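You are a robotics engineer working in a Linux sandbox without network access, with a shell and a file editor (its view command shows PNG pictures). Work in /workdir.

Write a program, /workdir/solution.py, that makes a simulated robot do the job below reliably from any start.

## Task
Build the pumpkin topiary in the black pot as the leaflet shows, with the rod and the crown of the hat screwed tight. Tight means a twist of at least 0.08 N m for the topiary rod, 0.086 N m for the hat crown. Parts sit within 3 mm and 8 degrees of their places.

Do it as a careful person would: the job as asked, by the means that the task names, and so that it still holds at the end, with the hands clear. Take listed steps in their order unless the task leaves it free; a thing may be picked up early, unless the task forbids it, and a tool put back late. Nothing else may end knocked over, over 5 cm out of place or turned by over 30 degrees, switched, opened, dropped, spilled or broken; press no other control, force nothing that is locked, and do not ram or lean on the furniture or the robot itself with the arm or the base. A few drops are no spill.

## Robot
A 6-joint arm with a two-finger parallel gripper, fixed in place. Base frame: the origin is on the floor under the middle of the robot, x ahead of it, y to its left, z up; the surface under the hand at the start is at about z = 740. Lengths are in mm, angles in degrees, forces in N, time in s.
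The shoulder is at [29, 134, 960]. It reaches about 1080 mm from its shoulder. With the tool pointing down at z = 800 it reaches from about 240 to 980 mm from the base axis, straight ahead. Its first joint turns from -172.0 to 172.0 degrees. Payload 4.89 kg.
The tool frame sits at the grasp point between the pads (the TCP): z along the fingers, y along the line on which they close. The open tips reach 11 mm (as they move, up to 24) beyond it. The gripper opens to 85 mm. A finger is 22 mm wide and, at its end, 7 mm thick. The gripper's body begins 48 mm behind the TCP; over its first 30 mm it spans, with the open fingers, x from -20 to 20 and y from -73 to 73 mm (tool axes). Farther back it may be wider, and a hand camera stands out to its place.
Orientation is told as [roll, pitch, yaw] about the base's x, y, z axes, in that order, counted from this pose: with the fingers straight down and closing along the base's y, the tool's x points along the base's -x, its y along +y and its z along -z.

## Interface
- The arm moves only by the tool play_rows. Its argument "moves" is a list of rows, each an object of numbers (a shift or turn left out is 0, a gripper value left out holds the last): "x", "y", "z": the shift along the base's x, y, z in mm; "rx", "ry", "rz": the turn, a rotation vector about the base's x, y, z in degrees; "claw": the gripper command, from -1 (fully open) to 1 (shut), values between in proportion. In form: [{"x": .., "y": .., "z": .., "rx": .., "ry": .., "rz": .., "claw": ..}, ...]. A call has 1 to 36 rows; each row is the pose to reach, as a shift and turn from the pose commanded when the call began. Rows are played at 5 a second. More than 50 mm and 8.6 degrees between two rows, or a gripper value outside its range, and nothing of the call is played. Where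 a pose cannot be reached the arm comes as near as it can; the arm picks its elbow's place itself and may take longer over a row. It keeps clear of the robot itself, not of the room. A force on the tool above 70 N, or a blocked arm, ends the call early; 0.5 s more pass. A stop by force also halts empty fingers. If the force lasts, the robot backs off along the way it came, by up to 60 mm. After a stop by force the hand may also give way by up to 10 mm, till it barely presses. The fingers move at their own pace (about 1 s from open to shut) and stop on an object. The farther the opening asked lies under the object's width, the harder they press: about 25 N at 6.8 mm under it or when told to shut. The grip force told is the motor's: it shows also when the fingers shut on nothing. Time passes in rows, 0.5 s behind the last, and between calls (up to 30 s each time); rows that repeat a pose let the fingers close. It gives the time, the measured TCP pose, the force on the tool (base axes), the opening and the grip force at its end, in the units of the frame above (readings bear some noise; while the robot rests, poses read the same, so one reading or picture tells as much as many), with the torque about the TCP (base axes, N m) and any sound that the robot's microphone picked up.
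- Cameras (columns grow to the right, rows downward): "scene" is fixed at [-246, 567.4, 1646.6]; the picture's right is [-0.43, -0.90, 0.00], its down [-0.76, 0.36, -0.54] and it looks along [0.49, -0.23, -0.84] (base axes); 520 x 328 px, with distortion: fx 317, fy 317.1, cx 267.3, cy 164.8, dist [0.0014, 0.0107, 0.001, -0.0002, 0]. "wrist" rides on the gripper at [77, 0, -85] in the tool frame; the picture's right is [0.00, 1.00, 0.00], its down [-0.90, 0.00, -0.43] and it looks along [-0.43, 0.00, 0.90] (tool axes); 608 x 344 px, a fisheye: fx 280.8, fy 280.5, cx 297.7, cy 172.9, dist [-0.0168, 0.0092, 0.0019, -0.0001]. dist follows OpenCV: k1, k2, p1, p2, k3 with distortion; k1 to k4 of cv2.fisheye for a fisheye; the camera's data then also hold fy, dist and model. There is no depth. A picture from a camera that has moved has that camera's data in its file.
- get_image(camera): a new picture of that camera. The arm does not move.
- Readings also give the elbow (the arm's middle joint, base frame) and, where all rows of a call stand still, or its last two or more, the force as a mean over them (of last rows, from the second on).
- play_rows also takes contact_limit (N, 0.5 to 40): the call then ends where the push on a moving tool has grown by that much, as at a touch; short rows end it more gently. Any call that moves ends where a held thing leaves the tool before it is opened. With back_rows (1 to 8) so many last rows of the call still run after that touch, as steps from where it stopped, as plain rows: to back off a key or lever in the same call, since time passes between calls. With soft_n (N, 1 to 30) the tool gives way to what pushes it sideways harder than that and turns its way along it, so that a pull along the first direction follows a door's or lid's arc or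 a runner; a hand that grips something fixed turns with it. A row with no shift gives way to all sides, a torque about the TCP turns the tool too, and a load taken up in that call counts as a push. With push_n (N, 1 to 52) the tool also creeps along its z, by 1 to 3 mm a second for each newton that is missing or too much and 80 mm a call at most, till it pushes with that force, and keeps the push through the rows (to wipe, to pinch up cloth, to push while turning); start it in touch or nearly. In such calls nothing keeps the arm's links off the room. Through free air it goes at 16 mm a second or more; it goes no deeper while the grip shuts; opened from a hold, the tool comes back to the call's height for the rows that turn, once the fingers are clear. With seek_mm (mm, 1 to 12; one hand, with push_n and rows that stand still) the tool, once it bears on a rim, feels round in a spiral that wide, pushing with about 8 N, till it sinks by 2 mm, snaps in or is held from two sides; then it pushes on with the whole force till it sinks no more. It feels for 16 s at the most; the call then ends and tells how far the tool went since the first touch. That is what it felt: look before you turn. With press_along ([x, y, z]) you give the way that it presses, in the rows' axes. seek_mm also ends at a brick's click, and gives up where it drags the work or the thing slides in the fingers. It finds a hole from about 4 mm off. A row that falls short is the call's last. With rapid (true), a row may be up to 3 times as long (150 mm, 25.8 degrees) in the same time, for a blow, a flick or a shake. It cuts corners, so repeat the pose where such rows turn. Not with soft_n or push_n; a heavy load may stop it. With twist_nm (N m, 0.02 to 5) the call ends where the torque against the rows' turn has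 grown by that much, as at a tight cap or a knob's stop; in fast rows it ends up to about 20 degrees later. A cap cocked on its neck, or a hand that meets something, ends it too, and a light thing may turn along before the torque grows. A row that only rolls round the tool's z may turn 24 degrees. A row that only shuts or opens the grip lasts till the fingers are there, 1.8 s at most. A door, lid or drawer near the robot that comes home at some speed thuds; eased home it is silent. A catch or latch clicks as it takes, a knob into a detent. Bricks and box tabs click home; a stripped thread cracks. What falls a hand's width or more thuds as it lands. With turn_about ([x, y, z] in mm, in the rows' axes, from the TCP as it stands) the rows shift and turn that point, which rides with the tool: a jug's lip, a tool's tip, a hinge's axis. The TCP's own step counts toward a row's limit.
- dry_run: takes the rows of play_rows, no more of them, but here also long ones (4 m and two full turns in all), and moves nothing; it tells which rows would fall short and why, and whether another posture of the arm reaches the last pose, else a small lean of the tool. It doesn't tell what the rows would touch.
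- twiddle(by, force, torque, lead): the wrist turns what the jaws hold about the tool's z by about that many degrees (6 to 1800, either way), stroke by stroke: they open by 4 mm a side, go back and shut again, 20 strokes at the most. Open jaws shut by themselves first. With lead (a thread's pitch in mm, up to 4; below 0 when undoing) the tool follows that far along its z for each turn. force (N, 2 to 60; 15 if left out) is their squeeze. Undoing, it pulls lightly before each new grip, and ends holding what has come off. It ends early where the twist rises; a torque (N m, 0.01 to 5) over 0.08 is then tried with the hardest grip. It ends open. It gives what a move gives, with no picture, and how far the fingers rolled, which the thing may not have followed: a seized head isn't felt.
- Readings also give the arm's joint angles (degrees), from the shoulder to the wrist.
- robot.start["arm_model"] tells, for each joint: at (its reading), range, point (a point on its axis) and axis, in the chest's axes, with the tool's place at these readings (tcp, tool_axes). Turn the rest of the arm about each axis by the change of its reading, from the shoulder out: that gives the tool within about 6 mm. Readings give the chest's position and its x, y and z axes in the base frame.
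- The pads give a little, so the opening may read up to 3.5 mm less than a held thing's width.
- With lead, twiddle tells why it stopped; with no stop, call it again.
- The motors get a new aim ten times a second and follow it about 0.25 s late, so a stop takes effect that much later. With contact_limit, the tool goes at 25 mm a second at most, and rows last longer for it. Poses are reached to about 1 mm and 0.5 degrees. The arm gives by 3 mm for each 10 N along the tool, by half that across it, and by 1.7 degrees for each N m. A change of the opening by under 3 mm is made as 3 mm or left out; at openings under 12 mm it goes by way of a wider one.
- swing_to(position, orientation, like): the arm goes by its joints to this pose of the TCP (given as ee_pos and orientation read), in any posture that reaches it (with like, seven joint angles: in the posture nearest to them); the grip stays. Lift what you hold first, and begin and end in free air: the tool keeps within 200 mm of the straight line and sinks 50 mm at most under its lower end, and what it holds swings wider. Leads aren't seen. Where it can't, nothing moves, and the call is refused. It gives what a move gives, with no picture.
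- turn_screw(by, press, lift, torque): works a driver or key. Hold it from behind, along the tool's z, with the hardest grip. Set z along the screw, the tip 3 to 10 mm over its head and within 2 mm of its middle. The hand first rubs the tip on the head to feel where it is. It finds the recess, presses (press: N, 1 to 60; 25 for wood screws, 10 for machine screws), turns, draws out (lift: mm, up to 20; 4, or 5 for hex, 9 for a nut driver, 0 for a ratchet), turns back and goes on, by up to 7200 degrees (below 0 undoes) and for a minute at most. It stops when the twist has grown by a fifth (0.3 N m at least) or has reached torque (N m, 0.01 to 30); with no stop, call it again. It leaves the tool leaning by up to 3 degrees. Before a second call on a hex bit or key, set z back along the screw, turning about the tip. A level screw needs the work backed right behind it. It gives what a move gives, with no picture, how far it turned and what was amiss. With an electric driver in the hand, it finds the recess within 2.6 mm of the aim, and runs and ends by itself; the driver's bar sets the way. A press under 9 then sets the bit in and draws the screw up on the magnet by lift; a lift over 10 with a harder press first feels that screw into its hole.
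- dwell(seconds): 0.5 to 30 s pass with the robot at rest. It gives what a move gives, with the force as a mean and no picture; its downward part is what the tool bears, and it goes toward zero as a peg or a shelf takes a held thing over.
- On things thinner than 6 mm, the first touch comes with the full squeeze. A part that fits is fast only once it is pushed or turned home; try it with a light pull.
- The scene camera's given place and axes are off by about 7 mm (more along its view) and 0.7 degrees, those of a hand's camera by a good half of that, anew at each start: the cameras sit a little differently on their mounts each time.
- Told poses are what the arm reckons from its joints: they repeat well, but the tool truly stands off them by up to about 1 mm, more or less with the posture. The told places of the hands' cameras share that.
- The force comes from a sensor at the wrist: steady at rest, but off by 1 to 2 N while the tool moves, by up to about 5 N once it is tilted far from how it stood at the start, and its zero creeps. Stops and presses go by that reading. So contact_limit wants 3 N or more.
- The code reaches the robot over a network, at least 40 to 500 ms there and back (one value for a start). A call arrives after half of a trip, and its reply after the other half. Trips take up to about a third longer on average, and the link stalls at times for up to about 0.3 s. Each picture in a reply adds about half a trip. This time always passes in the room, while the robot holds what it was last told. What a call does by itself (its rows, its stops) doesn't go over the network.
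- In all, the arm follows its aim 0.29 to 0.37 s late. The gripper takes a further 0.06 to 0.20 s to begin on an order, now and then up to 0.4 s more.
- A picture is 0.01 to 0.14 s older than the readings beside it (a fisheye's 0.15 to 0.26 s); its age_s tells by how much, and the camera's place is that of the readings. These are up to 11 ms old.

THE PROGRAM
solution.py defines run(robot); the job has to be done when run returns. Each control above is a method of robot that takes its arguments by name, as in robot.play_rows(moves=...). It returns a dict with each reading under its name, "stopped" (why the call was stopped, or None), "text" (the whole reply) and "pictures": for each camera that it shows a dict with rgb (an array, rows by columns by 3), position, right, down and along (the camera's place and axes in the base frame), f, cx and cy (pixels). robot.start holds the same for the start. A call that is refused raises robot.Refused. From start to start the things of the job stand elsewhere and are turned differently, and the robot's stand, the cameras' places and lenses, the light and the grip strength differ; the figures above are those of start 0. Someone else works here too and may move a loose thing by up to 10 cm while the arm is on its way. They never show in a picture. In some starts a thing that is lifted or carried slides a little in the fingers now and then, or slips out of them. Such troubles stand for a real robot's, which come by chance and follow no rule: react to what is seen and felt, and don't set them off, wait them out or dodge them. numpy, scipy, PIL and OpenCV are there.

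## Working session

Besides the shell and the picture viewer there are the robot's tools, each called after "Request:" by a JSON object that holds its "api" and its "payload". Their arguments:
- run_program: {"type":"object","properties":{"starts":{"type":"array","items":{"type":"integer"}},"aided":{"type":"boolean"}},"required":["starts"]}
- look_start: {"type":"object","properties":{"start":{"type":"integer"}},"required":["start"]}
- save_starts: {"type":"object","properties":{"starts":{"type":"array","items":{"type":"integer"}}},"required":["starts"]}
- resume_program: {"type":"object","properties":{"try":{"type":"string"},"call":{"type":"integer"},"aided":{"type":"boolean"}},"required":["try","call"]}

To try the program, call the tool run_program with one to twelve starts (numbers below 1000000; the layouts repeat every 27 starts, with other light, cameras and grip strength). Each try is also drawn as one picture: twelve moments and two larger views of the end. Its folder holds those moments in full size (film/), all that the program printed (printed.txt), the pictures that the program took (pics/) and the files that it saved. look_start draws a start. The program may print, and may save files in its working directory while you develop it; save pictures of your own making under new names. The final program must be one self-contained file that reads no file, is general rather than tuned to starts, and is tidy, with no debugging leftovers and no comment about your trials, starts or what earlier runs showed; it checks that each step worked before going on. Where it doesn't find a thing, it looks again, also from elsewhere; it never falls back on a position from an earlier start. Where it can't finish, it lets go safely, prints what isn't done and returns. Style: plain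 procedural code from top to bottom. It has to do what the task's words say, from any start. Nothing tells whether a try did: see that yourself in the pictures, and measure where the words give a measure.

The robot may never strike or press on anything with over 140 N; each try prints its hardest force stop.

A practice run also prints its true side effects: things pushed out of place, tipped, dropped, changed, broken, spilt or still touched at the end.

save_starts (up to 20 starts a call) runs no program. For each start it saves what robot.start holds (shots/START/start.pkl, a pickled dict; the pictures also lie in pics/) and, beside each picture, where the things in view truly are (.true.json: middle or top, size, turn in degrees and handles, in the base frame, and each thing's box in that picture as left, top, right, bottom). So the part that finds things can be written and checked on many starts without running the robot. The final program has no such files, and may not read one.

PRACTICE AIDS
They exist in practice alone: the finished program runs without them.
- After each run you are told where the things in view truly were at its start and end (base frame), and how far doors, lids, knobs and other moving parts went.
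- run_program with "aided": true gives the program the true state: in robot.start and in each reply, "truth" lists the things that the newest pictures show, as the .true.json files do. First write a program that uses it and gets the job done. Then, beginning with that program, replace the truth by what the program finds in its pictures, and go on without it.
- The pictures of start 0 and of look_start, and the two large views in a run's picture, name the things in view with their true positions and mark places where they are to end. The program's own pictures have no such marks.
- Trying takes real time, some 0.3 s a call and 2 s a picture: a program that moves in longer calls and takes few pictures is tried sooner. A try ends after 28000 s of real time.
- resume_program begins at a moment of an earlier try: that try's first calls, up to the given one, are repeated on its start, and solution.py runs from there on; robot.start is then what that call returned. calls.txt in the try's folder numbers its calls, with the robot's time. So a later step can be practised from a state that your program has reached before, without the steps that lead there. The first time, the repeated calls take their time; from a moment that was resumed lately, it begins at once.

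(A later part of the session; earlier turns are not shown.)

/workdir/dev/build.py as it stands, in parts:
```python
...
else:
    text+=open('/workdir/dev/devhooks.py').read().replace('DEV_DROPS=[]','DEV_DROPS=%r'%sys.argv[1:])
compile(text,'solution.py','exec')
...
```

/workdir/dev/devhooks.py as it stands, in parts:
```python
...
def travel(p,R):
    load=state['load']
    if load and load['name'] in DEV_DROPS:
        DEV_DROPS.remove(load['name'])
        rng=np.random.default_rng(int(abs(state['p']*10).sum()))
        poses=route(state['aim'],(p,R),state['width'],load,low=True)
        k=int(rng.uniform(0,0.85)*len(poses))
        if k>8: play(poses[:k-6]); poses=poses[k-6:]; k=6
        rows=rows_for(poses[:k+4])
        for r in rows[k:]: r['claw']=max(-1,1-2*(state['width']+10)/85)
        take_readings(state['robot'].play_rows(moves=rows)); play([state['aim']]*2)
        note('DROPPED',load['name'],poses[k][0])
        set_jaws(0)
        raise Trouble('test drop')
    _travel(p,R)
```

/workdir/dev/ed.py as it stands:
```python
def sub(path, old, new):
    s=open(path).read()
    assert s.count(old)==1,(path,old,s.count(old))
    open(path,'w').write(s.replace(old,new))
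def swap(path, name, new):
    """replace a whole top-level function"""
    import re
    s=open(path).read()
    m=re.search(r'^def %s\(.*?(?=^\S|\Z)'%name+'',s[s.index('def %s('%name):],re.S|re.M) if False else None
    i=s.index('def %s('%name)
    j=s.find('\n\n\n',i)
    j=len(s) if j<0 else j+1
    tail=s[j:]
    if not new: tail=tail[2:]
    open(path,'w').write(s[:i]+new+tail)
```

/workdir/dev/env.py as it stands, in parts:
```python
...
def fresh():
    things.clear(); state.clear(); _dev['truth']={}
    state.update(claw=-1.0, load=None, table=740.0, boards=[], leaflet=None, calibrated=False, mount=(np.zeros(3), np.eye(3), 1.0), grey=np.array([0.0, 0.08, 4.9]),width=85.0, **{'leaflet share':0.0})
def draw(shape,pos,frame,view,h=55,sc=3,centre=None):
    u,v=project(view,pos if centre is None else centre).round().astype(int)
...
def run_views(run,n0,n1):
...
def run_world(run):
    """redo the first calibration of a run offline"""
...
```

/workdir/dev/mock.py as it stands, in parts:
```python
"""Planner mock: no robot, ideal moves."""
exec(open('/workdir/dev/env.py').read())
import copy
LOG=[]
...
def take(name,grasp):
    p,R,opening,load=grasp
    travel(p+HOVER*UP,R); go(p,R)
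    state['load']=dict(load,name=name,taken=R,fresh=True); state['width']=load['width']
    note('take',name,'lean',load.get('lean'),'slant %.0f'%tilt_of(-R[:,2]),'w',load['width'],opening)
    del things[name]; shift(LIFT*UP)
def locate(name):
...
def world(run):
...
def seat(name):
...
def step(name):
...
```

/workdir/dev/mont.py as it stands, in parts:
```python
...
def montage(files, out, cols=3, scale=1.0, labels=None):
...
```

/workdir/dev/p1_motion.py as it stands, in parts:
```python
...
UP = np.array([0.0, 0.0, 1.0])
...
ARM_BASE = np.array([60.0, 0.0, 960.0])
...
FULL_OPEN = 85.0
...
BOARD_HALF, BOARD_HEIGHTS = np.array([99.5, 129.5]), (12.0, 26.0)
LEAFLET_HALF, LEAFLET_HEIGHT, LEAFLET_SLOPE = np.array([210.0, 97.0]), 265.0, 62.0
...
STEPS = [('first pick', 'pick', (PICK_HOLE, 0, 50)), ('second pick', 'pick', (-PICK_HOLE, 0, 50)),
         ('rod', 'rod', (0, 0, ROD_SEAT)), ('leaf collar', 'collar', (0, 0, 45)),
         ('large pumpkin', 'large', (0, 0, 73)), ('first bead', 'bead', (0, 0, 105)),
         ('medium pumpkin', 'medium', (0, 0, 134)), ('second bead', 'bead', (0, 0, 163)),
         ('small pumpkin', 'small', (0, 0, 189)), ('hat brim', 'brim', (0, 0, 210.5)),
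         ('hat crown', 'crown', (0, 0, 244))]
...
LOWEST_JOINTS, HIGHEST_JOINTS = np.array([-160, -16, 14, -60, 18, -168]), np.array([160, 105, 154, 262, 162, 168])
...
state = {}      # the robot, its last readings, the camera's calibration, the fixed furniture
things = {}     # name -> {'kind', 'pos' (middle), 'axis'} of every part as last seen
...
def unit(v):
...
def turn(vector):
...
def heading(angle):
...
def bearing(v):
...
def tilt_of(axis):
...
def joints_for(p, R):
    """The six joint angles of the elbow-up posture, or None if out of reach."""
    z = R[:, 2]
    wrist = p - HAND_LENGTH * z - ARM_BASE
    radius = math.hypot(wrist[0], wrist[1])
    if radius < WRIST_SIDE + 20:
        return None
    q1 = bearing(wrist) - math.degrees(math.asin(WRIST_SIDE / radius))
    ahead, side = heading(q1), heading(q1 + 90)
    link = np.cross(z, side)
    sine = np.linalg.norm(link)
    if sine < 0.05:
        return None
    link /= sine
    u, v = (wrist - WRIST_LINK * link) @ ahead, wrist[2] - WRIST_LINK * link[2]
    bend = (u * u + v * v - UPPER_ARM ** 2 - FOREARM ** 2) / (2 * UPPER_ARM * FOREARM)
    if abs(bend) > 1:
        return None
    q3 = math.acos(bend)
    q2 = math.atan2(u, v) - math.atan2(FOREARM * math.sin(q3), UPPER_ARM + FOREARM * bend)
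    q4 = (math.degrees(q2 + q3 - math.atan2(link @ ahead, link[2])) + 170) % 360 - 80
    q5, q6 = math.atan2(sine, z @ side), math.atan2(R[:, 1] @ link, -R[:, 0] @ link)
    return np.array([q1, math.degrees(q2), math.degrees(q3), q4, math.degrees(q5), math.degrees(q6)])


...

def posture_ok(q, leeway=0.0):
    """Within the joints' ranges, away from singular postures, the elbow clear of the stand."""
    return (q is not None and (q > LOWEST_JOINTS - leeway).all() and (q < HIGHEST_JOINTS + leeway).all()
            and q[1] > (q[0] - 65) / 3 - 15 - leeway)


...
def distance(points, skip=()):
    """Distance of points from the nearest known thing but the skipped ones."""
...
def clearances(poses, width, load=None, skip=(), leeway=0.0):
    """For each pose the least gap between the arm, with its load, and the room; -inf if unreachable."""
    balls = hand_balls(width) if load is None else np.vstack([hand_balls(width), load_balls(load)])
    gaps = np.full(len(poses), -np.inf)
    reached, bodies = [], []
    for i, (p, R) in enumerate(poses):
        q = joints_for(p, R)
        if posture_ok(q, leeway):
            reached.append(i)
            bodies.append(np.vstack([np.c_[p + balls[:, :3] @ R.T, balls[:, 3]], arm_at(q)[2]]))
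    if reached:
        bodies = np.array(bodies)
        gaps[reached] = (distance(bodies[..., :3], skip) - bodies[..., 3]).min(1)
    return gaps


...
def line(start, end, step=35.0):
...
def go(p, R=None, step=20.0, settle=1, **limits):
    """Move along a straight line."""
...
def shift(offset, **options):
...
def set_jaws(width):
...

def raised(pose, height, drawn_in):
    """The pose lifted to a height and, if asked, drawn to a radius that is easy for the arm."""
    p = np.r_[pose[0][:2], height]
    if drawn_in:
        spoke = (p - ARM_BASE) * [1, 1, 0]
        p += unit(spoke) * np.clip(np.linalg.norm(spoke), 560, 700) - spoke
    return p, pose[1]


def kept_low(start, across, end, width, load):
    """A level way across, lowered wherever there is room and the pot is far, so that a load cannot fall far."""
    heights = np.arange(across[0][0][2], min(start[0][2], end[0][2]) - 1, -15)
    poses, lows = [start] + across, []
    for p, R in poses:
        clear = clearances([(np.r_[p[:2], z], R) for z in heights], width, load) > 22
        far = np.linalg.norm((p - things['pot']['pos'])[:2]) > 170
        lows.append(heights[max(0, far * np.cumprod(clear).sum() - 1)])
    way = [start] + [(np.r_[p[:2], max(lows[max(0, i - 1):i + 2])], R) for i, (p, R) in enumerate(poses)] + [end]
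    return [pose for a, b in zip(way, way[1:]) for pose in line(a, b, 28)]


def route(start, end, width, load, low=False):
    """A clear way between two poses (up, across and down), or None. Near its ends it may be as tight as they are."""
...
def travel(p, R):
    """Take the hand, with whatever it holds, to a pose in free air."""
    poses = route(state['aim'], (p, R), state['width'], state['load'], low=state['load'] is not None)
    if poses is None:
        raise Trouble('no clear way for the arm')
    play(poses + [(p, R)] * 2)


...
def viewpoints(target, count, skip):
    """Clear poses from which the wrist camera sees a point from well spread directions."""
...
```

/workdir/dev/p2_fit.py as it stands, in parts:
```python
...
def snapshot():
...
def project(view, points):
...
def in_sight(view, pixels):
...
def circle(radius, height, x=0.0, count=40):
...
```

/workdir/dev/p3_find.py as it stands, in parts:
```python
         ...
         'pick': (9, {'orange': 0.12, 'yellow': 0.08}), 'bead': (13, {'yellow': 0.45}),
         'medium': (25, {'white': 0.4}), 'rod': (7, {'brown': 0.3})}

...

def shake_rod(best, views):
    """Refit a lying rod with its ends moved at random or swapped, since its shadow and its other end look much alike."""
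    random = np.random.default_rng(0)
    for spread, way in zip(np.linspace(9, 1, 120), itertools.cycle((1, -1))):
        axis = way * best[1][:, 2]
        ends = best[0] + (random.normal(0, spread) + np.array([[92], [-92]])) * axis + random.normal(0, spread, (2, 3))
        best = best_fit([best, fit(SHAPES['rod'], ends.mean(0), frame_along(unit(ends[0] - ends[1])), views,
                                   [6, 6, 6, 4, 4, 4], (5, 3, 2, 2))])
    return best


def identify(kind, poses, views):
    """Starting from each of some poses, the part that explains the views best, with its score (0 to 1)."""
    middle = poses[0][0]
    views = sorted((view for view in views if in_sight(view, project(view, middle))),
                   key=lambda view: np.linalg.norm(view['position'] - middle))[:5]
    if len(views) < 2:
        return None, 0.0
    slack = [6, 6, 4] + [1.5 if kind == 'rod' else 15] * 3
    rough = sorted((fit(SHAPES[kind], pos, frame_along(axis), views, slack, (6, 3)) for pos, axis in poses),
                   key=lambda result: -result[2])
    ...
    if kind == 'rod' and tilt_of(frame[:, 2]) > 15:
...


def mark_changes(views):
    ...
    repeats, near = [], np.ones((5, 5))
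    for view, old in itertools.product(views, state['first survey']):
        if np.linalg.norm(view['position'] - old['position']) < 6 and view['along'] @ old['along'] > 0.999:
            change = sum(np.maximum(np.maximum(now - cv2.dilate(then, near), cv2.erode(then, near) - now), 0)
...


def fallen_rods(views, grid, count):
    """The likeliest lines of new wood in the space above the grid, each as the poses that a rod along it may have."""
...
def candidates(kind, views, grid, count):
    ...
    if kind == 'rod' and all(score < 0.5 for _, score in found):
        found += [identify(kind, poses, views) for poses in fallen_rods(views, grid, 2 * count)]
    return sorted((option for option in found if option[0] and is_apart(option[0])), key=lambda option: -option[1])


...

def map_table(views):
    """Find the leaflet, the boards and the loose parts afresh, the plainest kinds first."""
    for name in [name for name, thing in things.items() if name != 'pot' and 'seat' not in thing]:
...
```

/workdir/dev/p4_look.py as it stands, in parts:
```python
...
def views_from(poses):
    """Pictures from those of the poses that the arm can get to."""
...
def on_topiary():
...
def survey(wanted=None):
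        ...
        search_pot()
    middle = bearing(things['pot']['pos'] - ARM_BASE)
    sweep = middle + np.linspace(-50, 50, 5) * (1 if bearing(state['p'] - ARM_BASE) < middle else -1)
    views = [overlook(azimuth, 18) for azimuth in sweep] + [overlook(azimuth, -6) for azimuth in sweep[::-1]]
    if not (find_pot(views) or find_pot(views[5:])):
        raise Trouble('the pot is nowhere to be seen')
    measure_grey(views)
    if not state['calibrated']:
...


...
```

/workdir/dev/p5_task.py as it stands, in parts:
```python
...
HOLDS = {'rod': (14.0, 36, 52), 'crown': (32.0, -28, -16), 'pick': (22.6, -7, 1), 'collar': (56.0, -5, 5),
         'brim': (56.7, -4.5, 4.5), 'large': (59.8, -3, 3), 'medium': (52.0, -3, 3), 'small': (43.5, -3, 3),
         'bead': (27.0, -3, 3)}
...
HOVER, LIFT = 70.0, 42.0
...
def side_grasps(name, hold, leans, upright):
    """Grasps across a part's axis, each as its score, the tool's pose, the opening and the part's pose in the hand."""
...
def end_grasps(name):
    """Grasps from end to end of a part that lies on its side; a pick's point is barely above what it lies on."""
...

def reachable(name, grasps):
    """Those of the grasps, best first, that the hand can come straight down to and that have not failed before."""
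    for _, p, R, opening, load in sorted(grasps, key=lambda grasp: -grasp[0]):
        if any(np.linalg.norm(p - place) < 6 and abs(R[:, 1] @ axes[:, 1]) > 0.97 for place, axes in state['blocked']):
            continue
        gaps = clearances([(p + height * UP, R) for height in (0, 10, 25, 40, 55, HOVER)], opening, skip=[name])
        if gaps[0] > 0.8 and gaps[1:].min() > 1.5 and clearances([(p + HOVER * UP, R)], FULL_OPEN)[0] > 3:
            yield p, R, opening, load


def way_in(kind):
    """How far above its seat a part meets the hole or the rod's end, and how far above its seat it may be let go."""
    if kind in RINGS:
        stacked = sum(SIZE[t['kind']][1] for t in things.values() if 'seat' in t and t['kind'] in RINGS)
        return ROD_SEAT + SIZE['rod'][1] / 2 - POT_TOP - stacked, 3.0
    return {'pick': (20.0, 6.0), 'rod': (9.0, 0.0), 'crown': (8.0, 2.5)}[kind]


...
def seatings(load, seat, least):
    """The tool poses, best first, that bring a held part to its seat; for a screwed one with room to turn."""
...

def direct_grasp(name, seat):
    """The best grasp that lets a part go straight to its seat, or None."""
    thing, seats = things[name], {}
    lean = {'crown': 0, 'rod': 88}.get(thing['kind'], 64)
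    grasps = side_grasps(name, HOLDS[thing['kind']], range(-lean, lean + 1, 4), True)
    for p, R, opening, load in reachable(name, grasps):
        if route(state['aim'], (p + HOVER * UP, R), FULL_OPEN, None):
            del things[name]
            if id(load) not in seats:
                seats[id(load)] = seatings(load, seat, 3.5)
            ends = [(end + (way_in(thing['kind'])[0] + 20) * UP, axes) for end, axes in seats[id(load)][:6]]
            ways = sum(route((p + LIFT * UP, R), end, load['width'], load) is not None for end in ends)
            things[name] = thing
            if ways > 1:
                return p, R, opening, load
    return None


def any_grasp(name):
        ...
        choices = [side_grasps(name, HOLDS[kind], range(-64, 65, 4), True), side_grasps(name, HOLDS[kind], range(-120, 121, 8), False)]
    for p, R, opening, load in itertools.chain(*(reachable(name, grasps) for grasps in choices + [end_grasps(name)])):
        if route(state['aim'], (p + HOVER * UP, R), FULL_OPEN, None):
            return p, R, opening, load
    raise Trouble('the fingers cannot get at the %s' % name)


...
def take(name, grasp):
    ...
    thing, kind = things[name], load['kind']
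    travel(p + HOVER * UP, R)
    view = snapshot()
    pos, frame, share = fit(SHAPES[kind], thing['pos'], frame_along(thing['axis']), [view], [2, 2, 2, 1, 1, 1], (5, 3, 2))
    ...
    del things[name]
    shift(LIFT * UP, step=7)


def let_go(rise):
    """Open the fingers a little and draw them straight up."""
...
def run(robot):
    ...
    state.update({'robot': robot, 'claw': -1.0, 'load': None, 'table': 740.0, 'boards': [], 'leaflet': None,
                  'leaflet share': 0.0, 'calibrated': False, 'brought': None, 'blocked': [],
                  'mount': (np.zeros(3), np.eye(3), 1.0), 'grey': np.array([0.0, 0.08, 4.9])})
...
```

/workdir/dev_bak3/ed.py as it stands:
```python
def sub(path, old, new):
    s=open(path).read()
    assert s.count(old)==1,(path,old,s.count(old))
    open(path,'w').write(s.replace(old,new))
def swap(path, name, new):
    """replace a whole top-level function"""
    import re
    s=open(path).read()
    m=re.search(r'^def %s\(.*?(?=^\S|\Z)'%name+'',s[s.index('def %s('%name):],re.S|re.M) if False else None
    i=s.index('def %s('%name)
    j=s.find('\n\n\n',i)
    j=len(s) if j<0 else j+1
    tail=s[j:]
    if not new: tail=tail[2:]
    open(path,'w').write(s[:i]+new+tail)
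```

View /workdir/dev/m1.png

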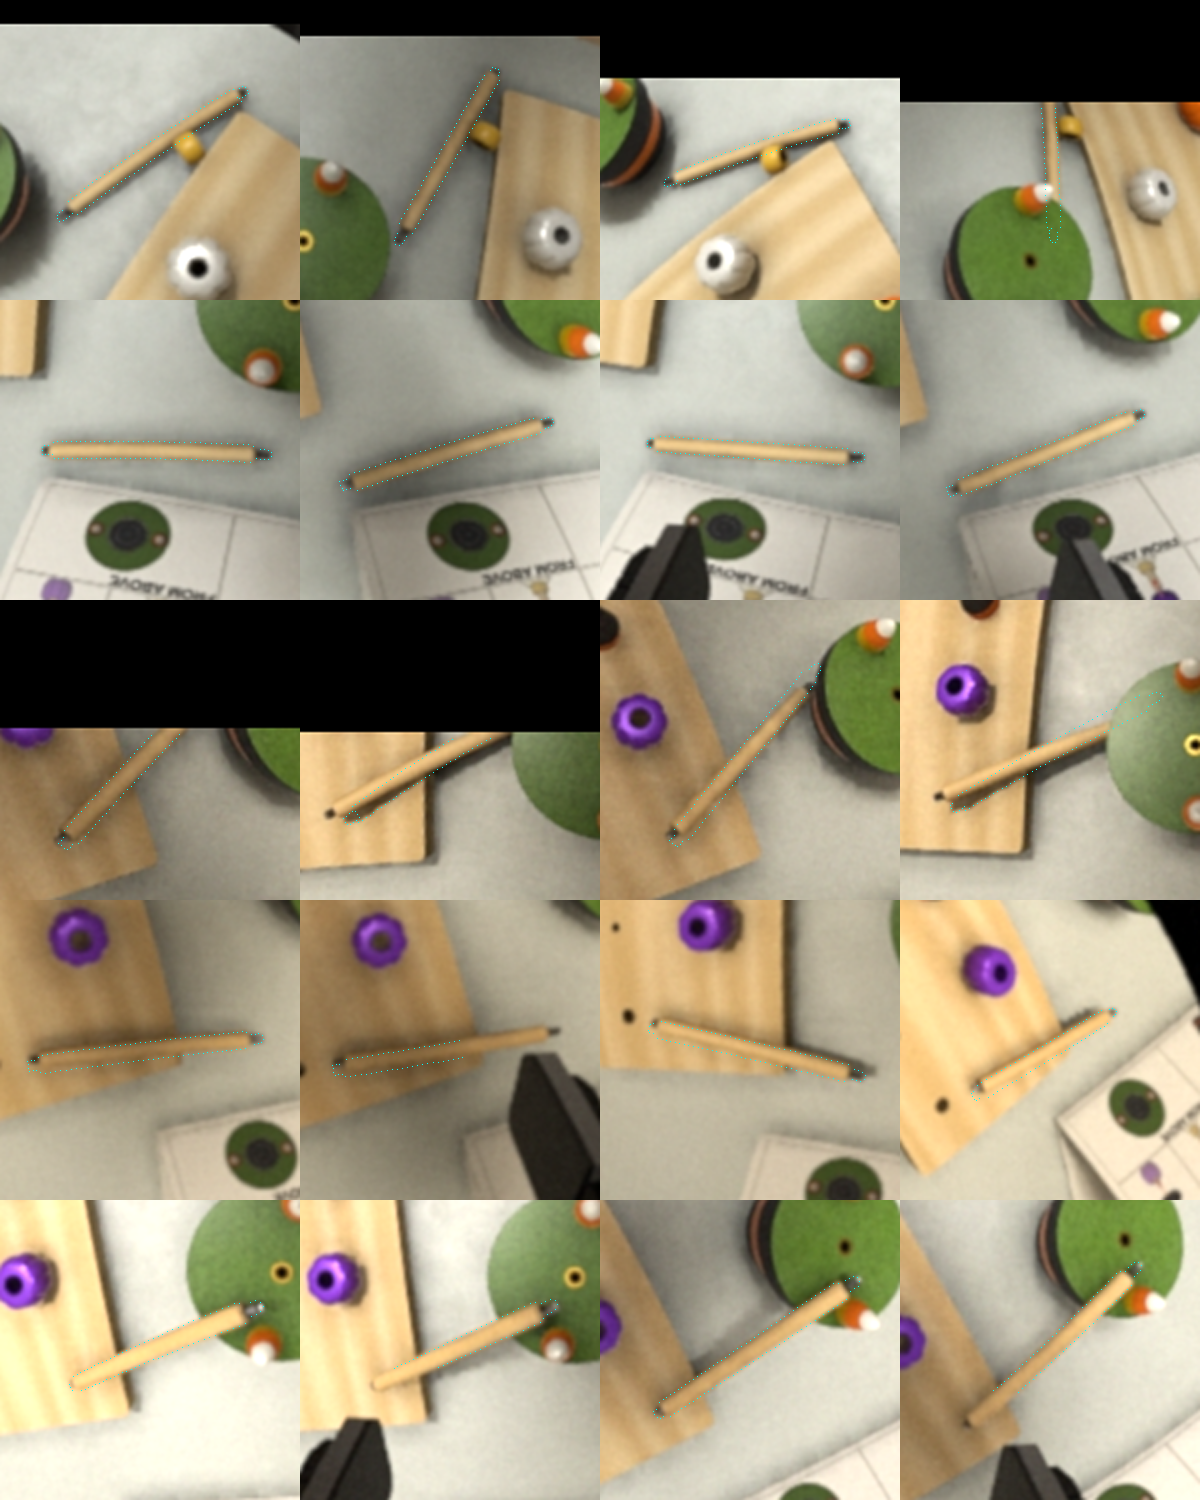

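```bash
cd /workdir && cat > /tmp/e.py <<'E'
import sys; sys.path.insert(0,'/workdir/dev')
from ed import *
P='/workdir/dev/p3_find.py'
sub(P,"'rod': (7, {'brown': 0.3})","'rod': (7, {'brown': 0.18})")
sub(P,"        if np.linalg.norm(view['position'] - old['position']) < 6 and view['along'] @ old['along'] > 0.999:",
"        if view is not old and np.linalg.norm(view['position'] - old['position']) < 6 and view['along'] @ old['along'] > 0.999:")
sub(P,"for poses in fallen_rods(views, grid, 2 * count)]","for poses in fallen_rods(views, grid, count)]")
P='/workdir/dev/p4_look.py'
sub(P,"    middle = bearing(things['pot']['pos'] - ARM_BASE)\n    sweep","    middle = state.setdefault('middle', bearing(things['pot']['pos'] - ARM_BASE))\n    sweep")
sub(P,"    map_table(views)\n    if wanted","    state['first survey'] = state['first survey'] or views[:]\n    map_table(views)\n    if wanted")
P='/workdir/dev/p5_task.py'
sub(P,"    things.clear()\n","    things.clear()\n    state.clear()\n")
sub(P,"'brought': None, 'blocked': [],","'brought': None, 'blocked': [], 'first survey': [],")
sub('/workdir/dev/env.py',"**{'leaflet share':0.0}","**{'leaflet share':0.0,'first survey':[]}")
E
python3 /tmp/e.py; ls shots | head -40; python3 - <<'E'
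import sys,glob
sys.path.insert(0,'/workdir/dev')
from mont import montage
fs=[glob.glob(f'/workdir/shots/{k}/pics/*scene.png')[0] for k in (0,5,9,14,17,19)]
montage(fs,'/workdir/dev/m1.png',cols=3,labels=[str(k) for k in (0,5,9,14,17,19)])
E
```

```text
0
1
10
11
12
13
14
15
16
17
18
19
2
20
21
22
23
24
25
26
3
4
5
6
7
8
9
```

View /workdir/dev/m1.png

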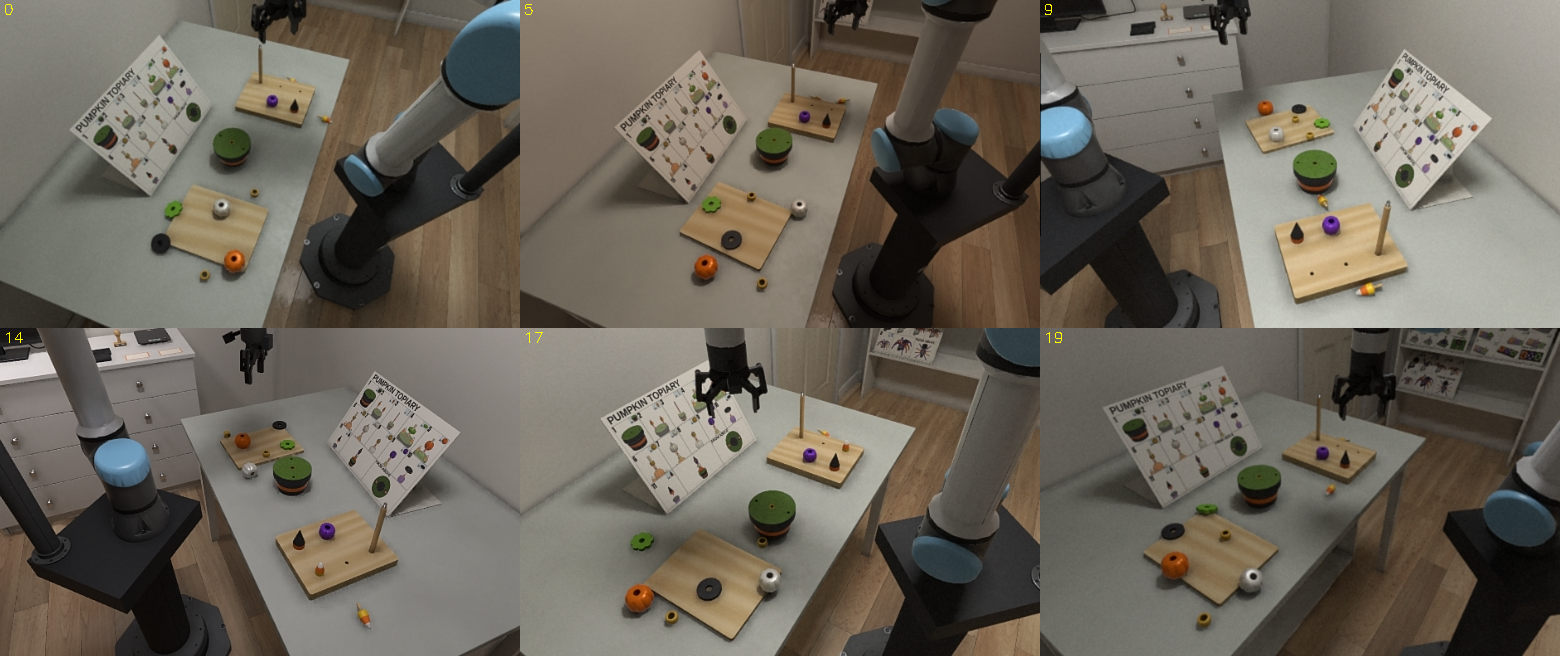

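```bash
cd /workdir && cat > /tmp/e.py <<'E'
import sys; sys.path.insert(0,'/workdir/dev')
from ed import *
P='/workdir/dev/p1_motion.py'
sub(P,'''def raised(''','''def glide(start, end):
    """The straight line between two poses, if the joints can follow it smoothly."""
    poses = line(start, end, 25)
    joints = [joints_for(*pose) for pose in [start] + poses]
    return poses if all(q is not None for q in joints) and np.abs(np.diff(joints, axis=0)).max() < 11 else None


def raised(''')
swap(P,'kept_low','')
swap(P,'route','''def route(start, end, width, load, across_by=arc):
    """A clear way between two poses (up, across and down), or None. Near its ends it may be as tight as they are."""
    tight = np.clip(clearances([start, end], width, load, leeway=2.5), [-20, -6], 3) - 0.5
    top = max(start[0][2], end[0][2])
    for drawn_in in (False, True):
        for height in [top] + [z for z in state['table'] + np.array([110, 170, 230, 290, 340, 390]) if z > top]:
            a, b = (raised(pose, height, drawn_in) for pose in (start, end))
            across = across_by(a, b)
            if across is None:
                continue
            up, down = line(start, a, 25), line(b, end, 25)
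            reach = np.array([[np.linalg.norm(p - start[0]), np.linalg.norm(p - end[0])] for p, _ in across])
            needed = np.r_[np.full(len(up), tight[0]), np.minimum((np.maximum(tight, 0) + reach / 4).min(1), 22),
                           np.full(len(down), tight[1])]
            if (clearances(up + across + down, width, load, leeway=2.5) >= needed).all():
                return up + across + down
    return None


def lowered(pose, floor):
    """A pose of the loaded hand, lowered towards a floor as far as there is ample room."""
    poses = [(np.r_[pose[0][:2], z], pose[1]) for z in np.arange(pose[0][2], min(floor, pose[0][2]) - 1, -15)]
    return poses[max(0, np.cumprod(clearances(poses, state['width'], state['load']) > 22).sum() - 1)]


def kept_low(start, poses):
    """The same way as seen from above, but as low as it may be."""
    floor = min(start[0][2], poses[-1][0][2])
    lows = [start[0][2]] + [lowered(pose, floor)[0][2] for pose in poses]
    way = [start] + [(np.r_[p[:2], min(p[2], max(lows[i:i + 3]))], R) for i, (p, R) in enumerate(poses)] + poses[-1:]
    return [pose for a, b in zip(way, way[1:]) if not (np.allclose(a[0], b[0]) and np.allclose(a[1], b[1]))
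            for pose in line(a, b, 26)]


def hazard(poses):
    """How much harm a load would come to if it fell on a way: high up, tipped, or towards the table's near edge."""
    load, pot = state['load'], things['pot']['pos']
    middles = np.array([p + R @ load['pos'] for p, R in poses])
    tipped = np.array([tilt_of(R @ load['axis']) for _, R in poses]) * load['upright']
    towards_edge = (pot - middles) @ heading(bearing(pot - ARM_BASE))
    return (((middles[:, 2] - state['table']) ** 2 + 8 * tipped ** 2) * np.exp(towards_edge / 130)).sum()


def haul(start, end):
    """The safest way for a load: it stays low and rises only beside the end, on the best side."""
    width, load = state['width'], state['load']
    ways = [route(start, end, width, load, across_by) for across_by in (glide, arc)]
    for around in range(0, 360, 20) if end[0][2] > start[0][2] + 40 else ():
        stage = lowered((end[0] + 125 * heading(around), end[1]), start[0][2])
        last = route(stage, end, width, load, glide) if clearances([stage], width, load)[0] > 22 else None
        firsts = [route(start, stage, width, load, across_by) for across_by in (glide, arc) if last]
        ways += [kept_low(start, first) + last for first in firsts if first]
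    return min((way for way in ways if way), key=hazard, default=None)
''')
sub(P,"""    poses = route(state['aim'], (p, R), state['width'], state['load'], low=state['load'] is not None)
""","""    poses = haul(state['aim'], (p, R)) if state['load'] else route(state['aim'], (p, R), state['width'], None)
""")
sub('/workdir/dev/devhooks.py',"poses=route(state['aim'],(p,R),state['width'],load,low=True)","poses=haul(state['aim'],(p,R))")

P='/workdir/dev/p3_find.py'
sub(P,'''def shake_rod(''','''def clear_views(views, point):
    """Up to five views of a point: the nearest of those in which no known thing hides it."""
    views = sorted((view for view in views if in_sight(view, project(view, point))),
                   key=lambda view: np.linalg.norm(view['position'] - point))
    steps = np.arange(18, 300, 8)[:, None]
    clear = [view for view in views if distance(point + steps * unit(view['position'] - point)).min() > 0]
    return (clear if len(clear) > 1 else views)[:5]


def shake_rod(''')
sub(P,'''    middle = poses[0][0]
    views = sorted((view for view in views if in_sight(view, project(view, middle))),
                   key=lambda view: np.linalg.norm(view['position'] - middle))[:5]
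''','''    views = clear_views(views, poses[0][0])
''')
P='/workdir/dev/p4_look.py'
sub(P,"""for azimuth in sweep[::-1]]
        map_table(views)
""","""for azimuth in sweep[::-1]]
        views += views_from(viewpoints(things['pot']['pos'], 6, on_topiary()))
        map_table(views)
""")

P='/workdir/dev/p5_task.py'
swap(P,'reachable','''def reachable(name, grasps):
    """Those of the grasps, best first, that the hand can get to and that have not failed before.

    Each gets its way out: straight up, or back along the fingers for a part that lies under an overhang.
    """
    in_hole = things[name]['kind'] in ('pick', 'rod') and things[name]['axis'][2] > 0.95
    for _, p, R, opening, load in sorted(grasps, key=lambda grasp: -grasp[0]):
        if any(np.linalg.norm(p - place) < 6 and abs(R[:, 1] @ axes[:, 1]) > 0.97 for place, axes in state['blocked']):
            continue
        for way in [UP] if in_hole else [UP, -R[:, 2]]:
            poses = [(p + step * way, R) for step in (0, 10, 26, LIFT, 55, HOVER)]
            gaps = clearances(poses, opening, skip=[name])
            if (gaps[0] > 0.8 and gaps[1:].min() > 1.5 and clearances(poses[-1:], FULL_OPEN)[0] > 3
                    and clearances(poses[2:4], opening, load, [name]).min() > -4 and route(state['aim'], poses[-1], FULL_OPEN, None)):
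                yield p, R, opening, dict(load, way=way)
                break
''')
swap(P,'direct_grasp','''def direct_grasp(name, seat):
    """The best grasp that lets a part go straight to its seat, or None."""
    thing, seats = things[name], {}
    lean = {'crown': 0, 'rod': 88}.get(thing['kind'], 64)
    grasps = side_grasps(name, HOLDS[thing['kind']], range(-lean, lean + 1, 4), True)
    for p, R, opening, load in reachable(name, grasps):
        del things[name]
        hold = (load['lean'], *load['pos'])
        if hold not in seats:
            seats[hold] = seatings(load, seat, 3.5)
        ends = [(end + (way_in(thing['kind'])[0] + 20) * UP, axes) for end, axes in seats[hold][:6]]
        ways = sum(route((p + LIFT * load['way'], R), end, load['width'], load) is not None for end in ends)
        things[name] = thing
        if ways > 1:
            return p, R, opening, load
    return None
''')
sub(P,'''    for p, R, opening, load in itertools.chain(*(reachable(name, grasps) for grasps in choices + [end_grasps(name)])):
        if route(state['aim'], (p + HOVER * UP, R), FULL_OPEN, None):
            return p, R, opening, load
''','''    for grasps in choices + [end_grasps(name)]:
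        for grasp in reachable(name, grasps):
            return grasp
''')
sub(P,"""    travel(p + HOVER * UP, R)
    view = snapshot()""","""    travel(p + HOVER * load['way'], R)
    view = snapshot()""")
sub(P,"shift(LIFT * UP, step=7)","shift(LIFT * load['way'], step=7)")
sub('/workdir/dev/mock.py',"travel(p+HOVER*UP,R); go(p,R)","travel(p+HOVER*load['way'],R); go(p,R)")
sub('/workdir/dev/mock.py',"shift(LIFT*UP)","shift(LIFT*load['way'])")
E
python3 /tmp/e.py; cat > /tmp/d5.py <<'E'
exec(open('/workdir/dev/env.py').read())
for run in ('030_start17',):
    run_world(run); v=run_views(run,2,18); map_table(v)
    print({k:t['pos'] for k,t in things.items()})
    import pickle
    pickle.dump((things,{k:state[k] for k in ('boards','leaflet','table')}),open(f'/workdir/runs/{run}/world.pkl','wb'))
E
python3 /tmp/d5.py
```

```text
   0 #0 calibrate 0.82 [-0.8 3.7 6.5] 0.9970 [270.6 380.6 780.0] 
   0 #0 calibrate 0.82 [-0.8 3.7 6.5] 0.9970 [270.6 380.6 780.0] 
   0 #0 board 0.85 0.68 [142.3 552.6 135.0 12.0] 
   0 #0 board 0.73 0.74 [527.0 180.8 136.7 26.0] 
   0 #0 large (0.84 0.02 0.02) ()
   0 #0 small (0.75 0.17 0.12) ()
   0 #0 collar (0.82) ()
   0 #0 brim (0.77 0.33 0.10) ()
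   0 #0 crown (0.81 0.00) ()
   0 #0 pick (0.65 0.62 0.00) ( )
   0 #0 bead (0.72 0.52 0.05) ( )
   0 #0 medium (0.53 0.23 0.23) ()
   0 #0 rod (0.78 0.26 0.24) ()
{'pot': array([270.56, 380.59, 780.  ]), 'large pumpkin': array([119.21, 718.29, 763.55]), 'small pumpkin': array([494.51, 211.2 , 782.25]), 'leaf collar': array([300.73, 722.76, 744.  ]), 'hat brim': array([108.21, 565.73, 755.56]), 'hat crown': array([436.13, 149.87, 794.47]), 'first pick': array([512.33,  84.7 , 776.2 ]), 'second pick': array([635.01, 113.08, 751.51]), 'first bead': array([216.68, 420.57, 750.1 ]), 'second bead': array([ 61.37, 651.38, 750.53]), 'medium pumpkin': array([ 87.09, 426.7 , 771.23]), 'rod': array([618.29, 204.65, 840.21])}
```

```bash
cd /workdir && cat > /tmp/d6.py <<'E'
__name__='x'
exec(open('/workdir/dev/mock.py').read())
import matplotlib
E
python3 -c "import matplotlib" 2>&1; cat > /tmp/d6.py <<'E'
__name__='x'
exec(open('/workdir/dev/mock.py').read())
_haul=haul
tracks=[]
def haul(start,end):
    t0=time.time(); w=_haul(start,end); load=state['load']
    if w:
        m=np.array([p+R@load['pos'] for p,R in w]); tip=max(tilt_of(R@load['axis']) for _,R in w)
        tracks.append((load['name'],m))
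        print('  ',load['name'],'rows',len(w),'high rows',int((m[:,2]>state['table']+130).sum()),'top %.0f'%(m[:,2].max()-state['table']),'tip %.0f'%tip,'lean',load.get('lean'),load['way'],'%.1fs'%(time.time()-t0))
    return w
ims=[]
for run in sys.argv[1:]:
    world(run); tracks.clear(); pot=things['pot']['pos'].copy()
    im=np.full((500,600,3),255,np.uint8); az=bearing(pot-ARM_BASE)
    def px(p):
        d=np.asarray(p)[:2]-pot[:2]; return (int(300-0.6*(d@heading(az+90)[:2])),int(250-0.6*(d@heading(az)[:2])))
    cv2.circle(im,px(pot),37,(0,150,0),2)
    for b in state['boards']+[state['leaflet']]:
        half=BOARD_HALF if len(b)==4 else LEAFLET_HALF
        cv2.polylines(im,[np.array([px(np.r_[b[:2],0]+turn([0,0,b[2]])@np.r_[half*s,0]) for s in ([1,1],[1,-1],[-1,-1],[-1,1])])],True,(120,120,120),1)
    print(run)
    for name,kind,_ in STEPS:
        try: step(name)
        except Trouble as e:
            print(run,name,'TROUBLE',e,LOG[-1:]); state['load']=None; state['width']=85; seat(name); shift(100*UP)
    for n,m in tracks:
        for a,b in zip(m,m[1:]):
            h=np.clip((b[2]-780)/200,0,1); cv2.line(im,px(a),px(b),(int(255*(1-h)),0,int(255*h)),1); cv2.circle(im,px(b),2,(int(255*(1-h)),0,int(255*h)),-1)
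    ims.append(im)
cv2.imwrite('/workdir/dev/m1.png',np.hstack(ims))
E
time python3 /tmp/d6.py 030_start17 030_start19
```

```text
Traceback (most recent call last):
  File "<string>", line 1, in <module>
    import matplotlib
ModuleNotFoundError: No module named 'matplotlib'
030_start17
   first pick rows 30 high rows 7 top 130 tip 4 lean -4 [0. 0. 1.] 2.6s
   second pick rows 28 high rows 21 top 270 tip 103 lean -104 [0. 0. 1.] 0.1s
   second pick rows 60 high rows 0 top 130 tip 103 lean -64 [0. 0. 1.] 0.9s
   rod rows 37 high rows 37 top 197 tip 0 lean 0 [0. 0. 1.] 1.0s
   leaf collar rows 55 high rows 13 top 290 tip 57 lean -40 [0. 0. 1.] 2.1s
   large pumpkin rows 31 high rows 14 top 308 tip 2 lean -40 [0. 0. 1.] 1.7s
   first bead rows 36 high rows 13 top 294 tip 8 lean 32 [-0.46  0.26  0.85] 4.1s
   medium pumpkin rows 26 high rows 17 top 305 tip 1 lean -32 [0. 0. 1.] 1.4s
   second bead rows 31 high rows 13 top 294 tip 3 lean -32 [0. 0. 1.] 2.4s
   small pumpkin rows 27 high rows 14 top 302 tip 0 lean 0 [0. 0. 1.] 1.8s
   hat brim rows 27 high rows 17 top 289 tip 1 lean 4 [0. 0. 1.] 2.0s
   hat crown rows 33 high rows 15 top 312 tip 0 lean 0 [0. 0. 1.] 2.3s
030_start19
   first pick rows 31 high rows 12 top 146 tip 103 lean -64 [0. 0. 1.] 0.1s
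   second pick rows 40 high rows 34 top 273 tip 104 lean 104 [0. 0. 1.] 0.1s
   second pick rows 33 high rows 8 top 130 tip 104 lean 64 [0. 0. 1.] 0.7s
   rod rows 31 high rows 31 top 197 tip 0 lean 0 [0. 0. 1.] 2.5s
   leaf collar rows 18 high rows 15 top 290 tip 21 lean -48 [0. 0. 1.] 0.7s
030_start19 leaf collar TROUBLE too few topiary views ['take leaf collar lean -48 slant 30 w 56.00 70.00']Traceback (most recent call last):
  File "/tmp/d6.py", line 24, in <module>
    try: step(name)
         ~~~~^^^^^^
  File "<string>", line 36, in step
  File "p5_task.py", line 494, in fetch
    locate(name)
    ~~~~~~^^^^^^
  File "<string>", line 17, in locate
  File "p1_motion.py", line 427, in viewpoints
    costs = np.array([o[3] + 0.1 * effort(*o[:2]) for o in options])
                                   ~~~~~~^^^^^^^^
  File "p1_motion.py", line 399, in effort
    return np.abs(joints_for(p, R) - joints_for(*state['aim'])) @ [1.0, 1.0, 1.0, 0.6, 0.6, 0.3]
                  ~~~~~~~~~~~~~~~~~^~~~~~~~~~~~~~~~~~~~~~~~~~~
TypeError: unsupported operand type(s) for -: 'float' and 'NoneType'

real	1m52.184s
user	1m51.964s
sys	0m0.075s
```

View /workdir/dev/m1.png

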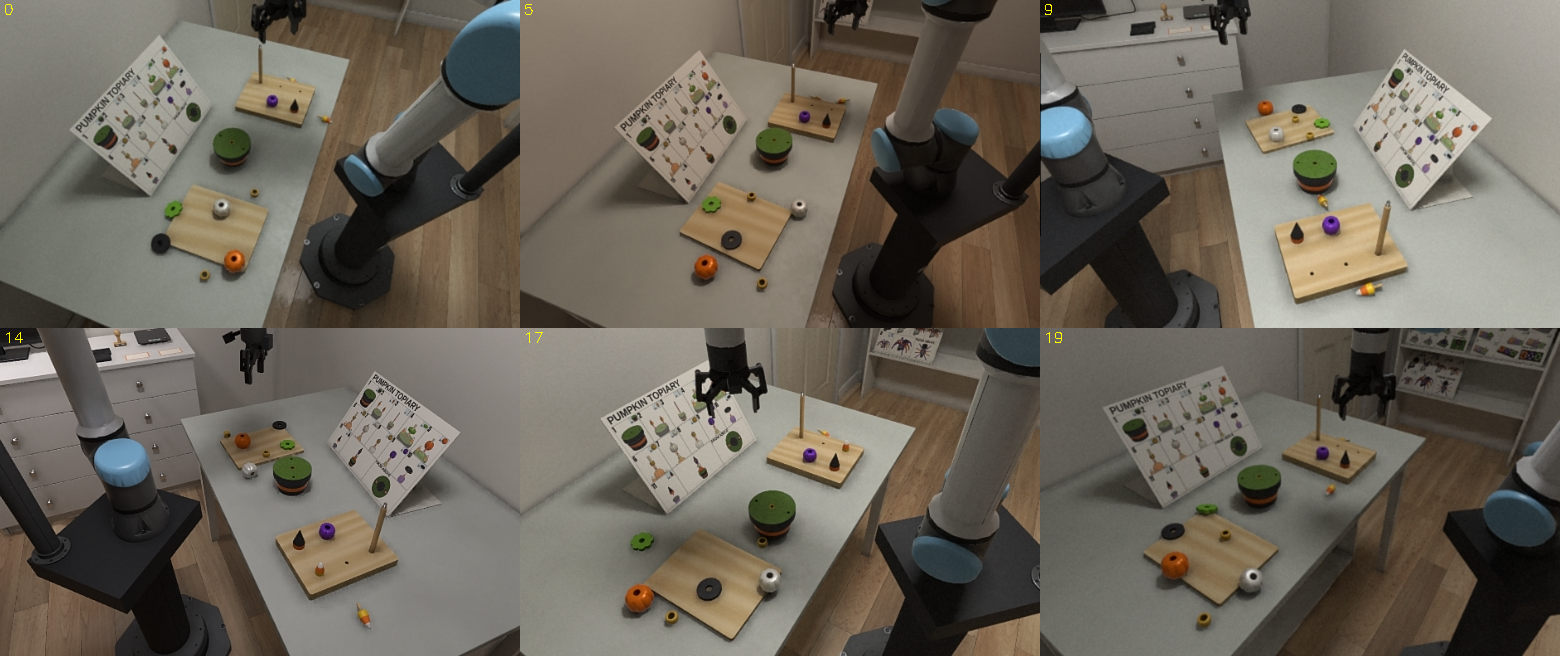

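```bash
cd /workdir && cat > /tmp/d7.py <<'E'
__name__='x'
exec(open('/workdir/dev/mock.py').read())
world('030_start19')
for n in ('first pick','second pick','rod'): seat(n)
try: step('leaf collar')
except Trouble as e: print(e)
p,R=state['aim']
for dz in (0,-15,-30,-60,-100): print(p+dz*UP,joints_for(p+dz*UP,R))
print(things['pot']['pos'],np.linalg.norm((things['pot']['pos']-ARM_BASE)[:2]))
E
python3 /tmp/d7.py; grep -n "let_go" dev/p5_task.py
```

```text
too few topiary views
[ 370.87  603.35 1072.4 ] [ 61.    63.19   4.66  27.05 117.88 151.55]
[ 370.87  603.35 1057.4 ] [ 61.    59.28  14.8   33.29 117.88 151.55]
[ 370.87  603.35 1042.4 ] [ 61.    57.66  20.24  37.1  117.88 151.55]
[ 370.87  603.35 1012.4 ] [ 61.    56.07  27.72  43.   117.88 151.55]
[370.87 603.35 972.4 ] [ 61.    55.52  34.62  49.34 117.88 151.55]
[372.15 596.09 780.  ] 672.8745068504423
229:def let_go(rise):
303:    let_go(60)
416:                let_go(70)
453:            let_go(70)
456:        let_go(rise + 30)
470:                let_go(1)
486:        let_go(60)
```

```bash
cd /workdir && cat > /tmp/e.py <<'E'
import sys; sys.path.insert(0,'/workdir/dev')
from ed import *
P='/workdir/dev/p1_motion.py'
sub(P,"""    if abs(bend) > 1:
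        return None
    q3 = math.acos(bend)
""","""    if not -1 < bend < 1.04:
        return None
    q3 = math.acos(min(bend, 1.0))
""")
swap(P,'posture_ok','''def overrun(q):
    """By how much a posture leaves the range that is safe from singular postures and from the robot's stand."""
    if q is None:
        return math.inf
    return max(0.0, (LOWEST_JOINTS - q).max(), (q - HIGHEST_JOINTS).max(), (q[0] - 65) / 3 - 15 - q[1])


def posture_ok(q, leeway=0.0):
    return q is not None and overrun(q) <= leeway
''')
sub(P,"""    tight = np.clip(clearances([start, end], width, load, leeway=2.5), [-20, -6], 3) - 0.5
""","""    leeway = 2.5 + overrun(joints_for(*start))
    tight = np.clip(clearances([start, end], width, load, leeway=leeway), [-20, -6], 3) - 0.5
""")
sub(P,"width, load, leeway=2.5) >= needed","width, load, leeway=leeway) >= needed")
sub(P,"""    ways = [route(start, end, width, load, across_by) for across_by in (glide, arc)]
    for around in range(0, 360, 20) if end[0][2] > start[0][2] + 40 else ():
        stage = lowered((end[0] + 125 * heading(around), end[1]), start[0][2])
        last = route(stage, end, width, load, glide) if clearances([stage], width, load)[0] > 22 else None
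        firsts = [route(start, stage, width, load, across_by) for across_by in (glide, arc) if last]
        ways += [kept_low(start, first) + last for first in firsts if first]
    return min((way for way in ways if way), key=hazard, default=None)
""","""    stages, ways = [(end, [])], []
    for around in range(0, 360, 20) if end[0][2] > start[0][2] + 40 else ():
        stage = lowered((end[0] + 125 * heading(around), end[1]), start[0][2])
        last = clearances([stage], width, load)[0] > 22 and route(stage, end, width, load, glide)
        stages += [(stage, last)] if last else []
    for (stage, last), across_by in itertools.product(stages, (glide, arc)):
        first = route(start, stage, width, load, across_by)
        ways += [kept_low(start, first) + last] if first else []
    return min(ways, key=hazard, default=None)
""")
P='/workdir/dev/p5_task.py'
swap(P,'let_go','''def let_go(rise):
    """Open the fingers a little and draw them straight up, as far as the arm reaches."""
    set_jaws(min(state['width'] + 10, FULL_OPEN))
    state['load'] = None
    shift(15 * UP, step=6, settle=0)
    p, R = state['aim']
    shift(max([0] + [step for step in np.linspace(0, rise, 12) if posture_ok(joints_for(p + step * UP, R))]) * UP)
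    set_jaws(FULL_OPEN)
''')
E
python3 /tmp/e.py; time python3 /tmp/d6.py 030_start19 030_start14
```

```text
030_start19
   first pick rows 18 high rows 0 top 130 tip 103 lean -64 [0. 0. 1.] 0.2s
   second pick rows 38 high rows 16 top 228 tip 104 lean 104 [0. 0. 1.] 0.3s
   second pick rows 33 high rows 8 top 130 tip 104 lean 64 [0. 0. 1.] 0.7s
   rod rows 31 high rows 31 top 197 tip 0 lean 0 [0. 0. 1.] 2.4s
   leaf collar rows 24 high rows 13 top 290 tip 21 lean -48 [0. 0. 1.] 0.8s
   large pumpkin rows 33 high rows 13 top 308 tip 1 lean -40 [0. 0. 1.] 1.6s
   first bead rows 32 high rows 20 top 294 tip 1 lean 32 [0. 0. 1.] 2.4s
   medium pumpkin rows 29 high rows 15 top 305 tip 28 lean -32 [0. 0. 1.] 0.8s
   second bead rows 44 high rows 17 top 294 tip 1 lean -32 [0. 0. 1.] 3.3s
   small pumpkin rows 28 high rows 14 top 302 tip 2 lean 0 [0. 0. 1.] 2.5s
   hat brim rows 27 high rows 14 top 289 tip 0 lean 0 [0. 0. 1.] 3.5s
   hat crown rows 55 high rows 15 top 312 tip 1 lean 0 [0. 0. 1.] 3.3s
030_start14
   first pick rows 37 high rows 12 top 166 tip 104 lean -64 [0. 0. 1.] 1.2s
   second pick rows 26 high rows 7 top 130 tip 1 lean 0 [0. 0. 1.] 2.1s
   rod rows 25 high rows 25 top 197 tip 0 lean 0 [0. 0. 1.] 1.4s
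   leaf collar rows 35 high rows 22 top 290 tip 10 lean -40 [0. 0. 1.] 3.6s
   large pumpkin rows 32 high rows 14 top 308 tip 6 lean -40 [0. 0. 1.] 3.0s
   first bead rows 31 high rows 13 top 294 tip 1 lean 32 [0. 0. 1.] 3.5s
   medium pumpkin rows 32 high rows 15 top 305 tip 83 lean -56 [0. 0. 1.] 2.1s
   second bead rows 34 high rows 17 top 294 tip 89 lean 64 [0. 0. 1.] 4.7s
   small pumpkin rows 27 high rows 14 top 302 tip 2 lean 0 [0. 0. 1.] 2.3s
   hat brim rows 31 high rows 13 top 289 tip 1 lean 0 [0. 0. 1.] 2.2s
   hat crown rows 59 high rows 14 top 312 tip 0 lean 0 [0. 0. 1.] 3.2s
real	2m36.689s
user	2m36.469s
sys	0m0.079s
```

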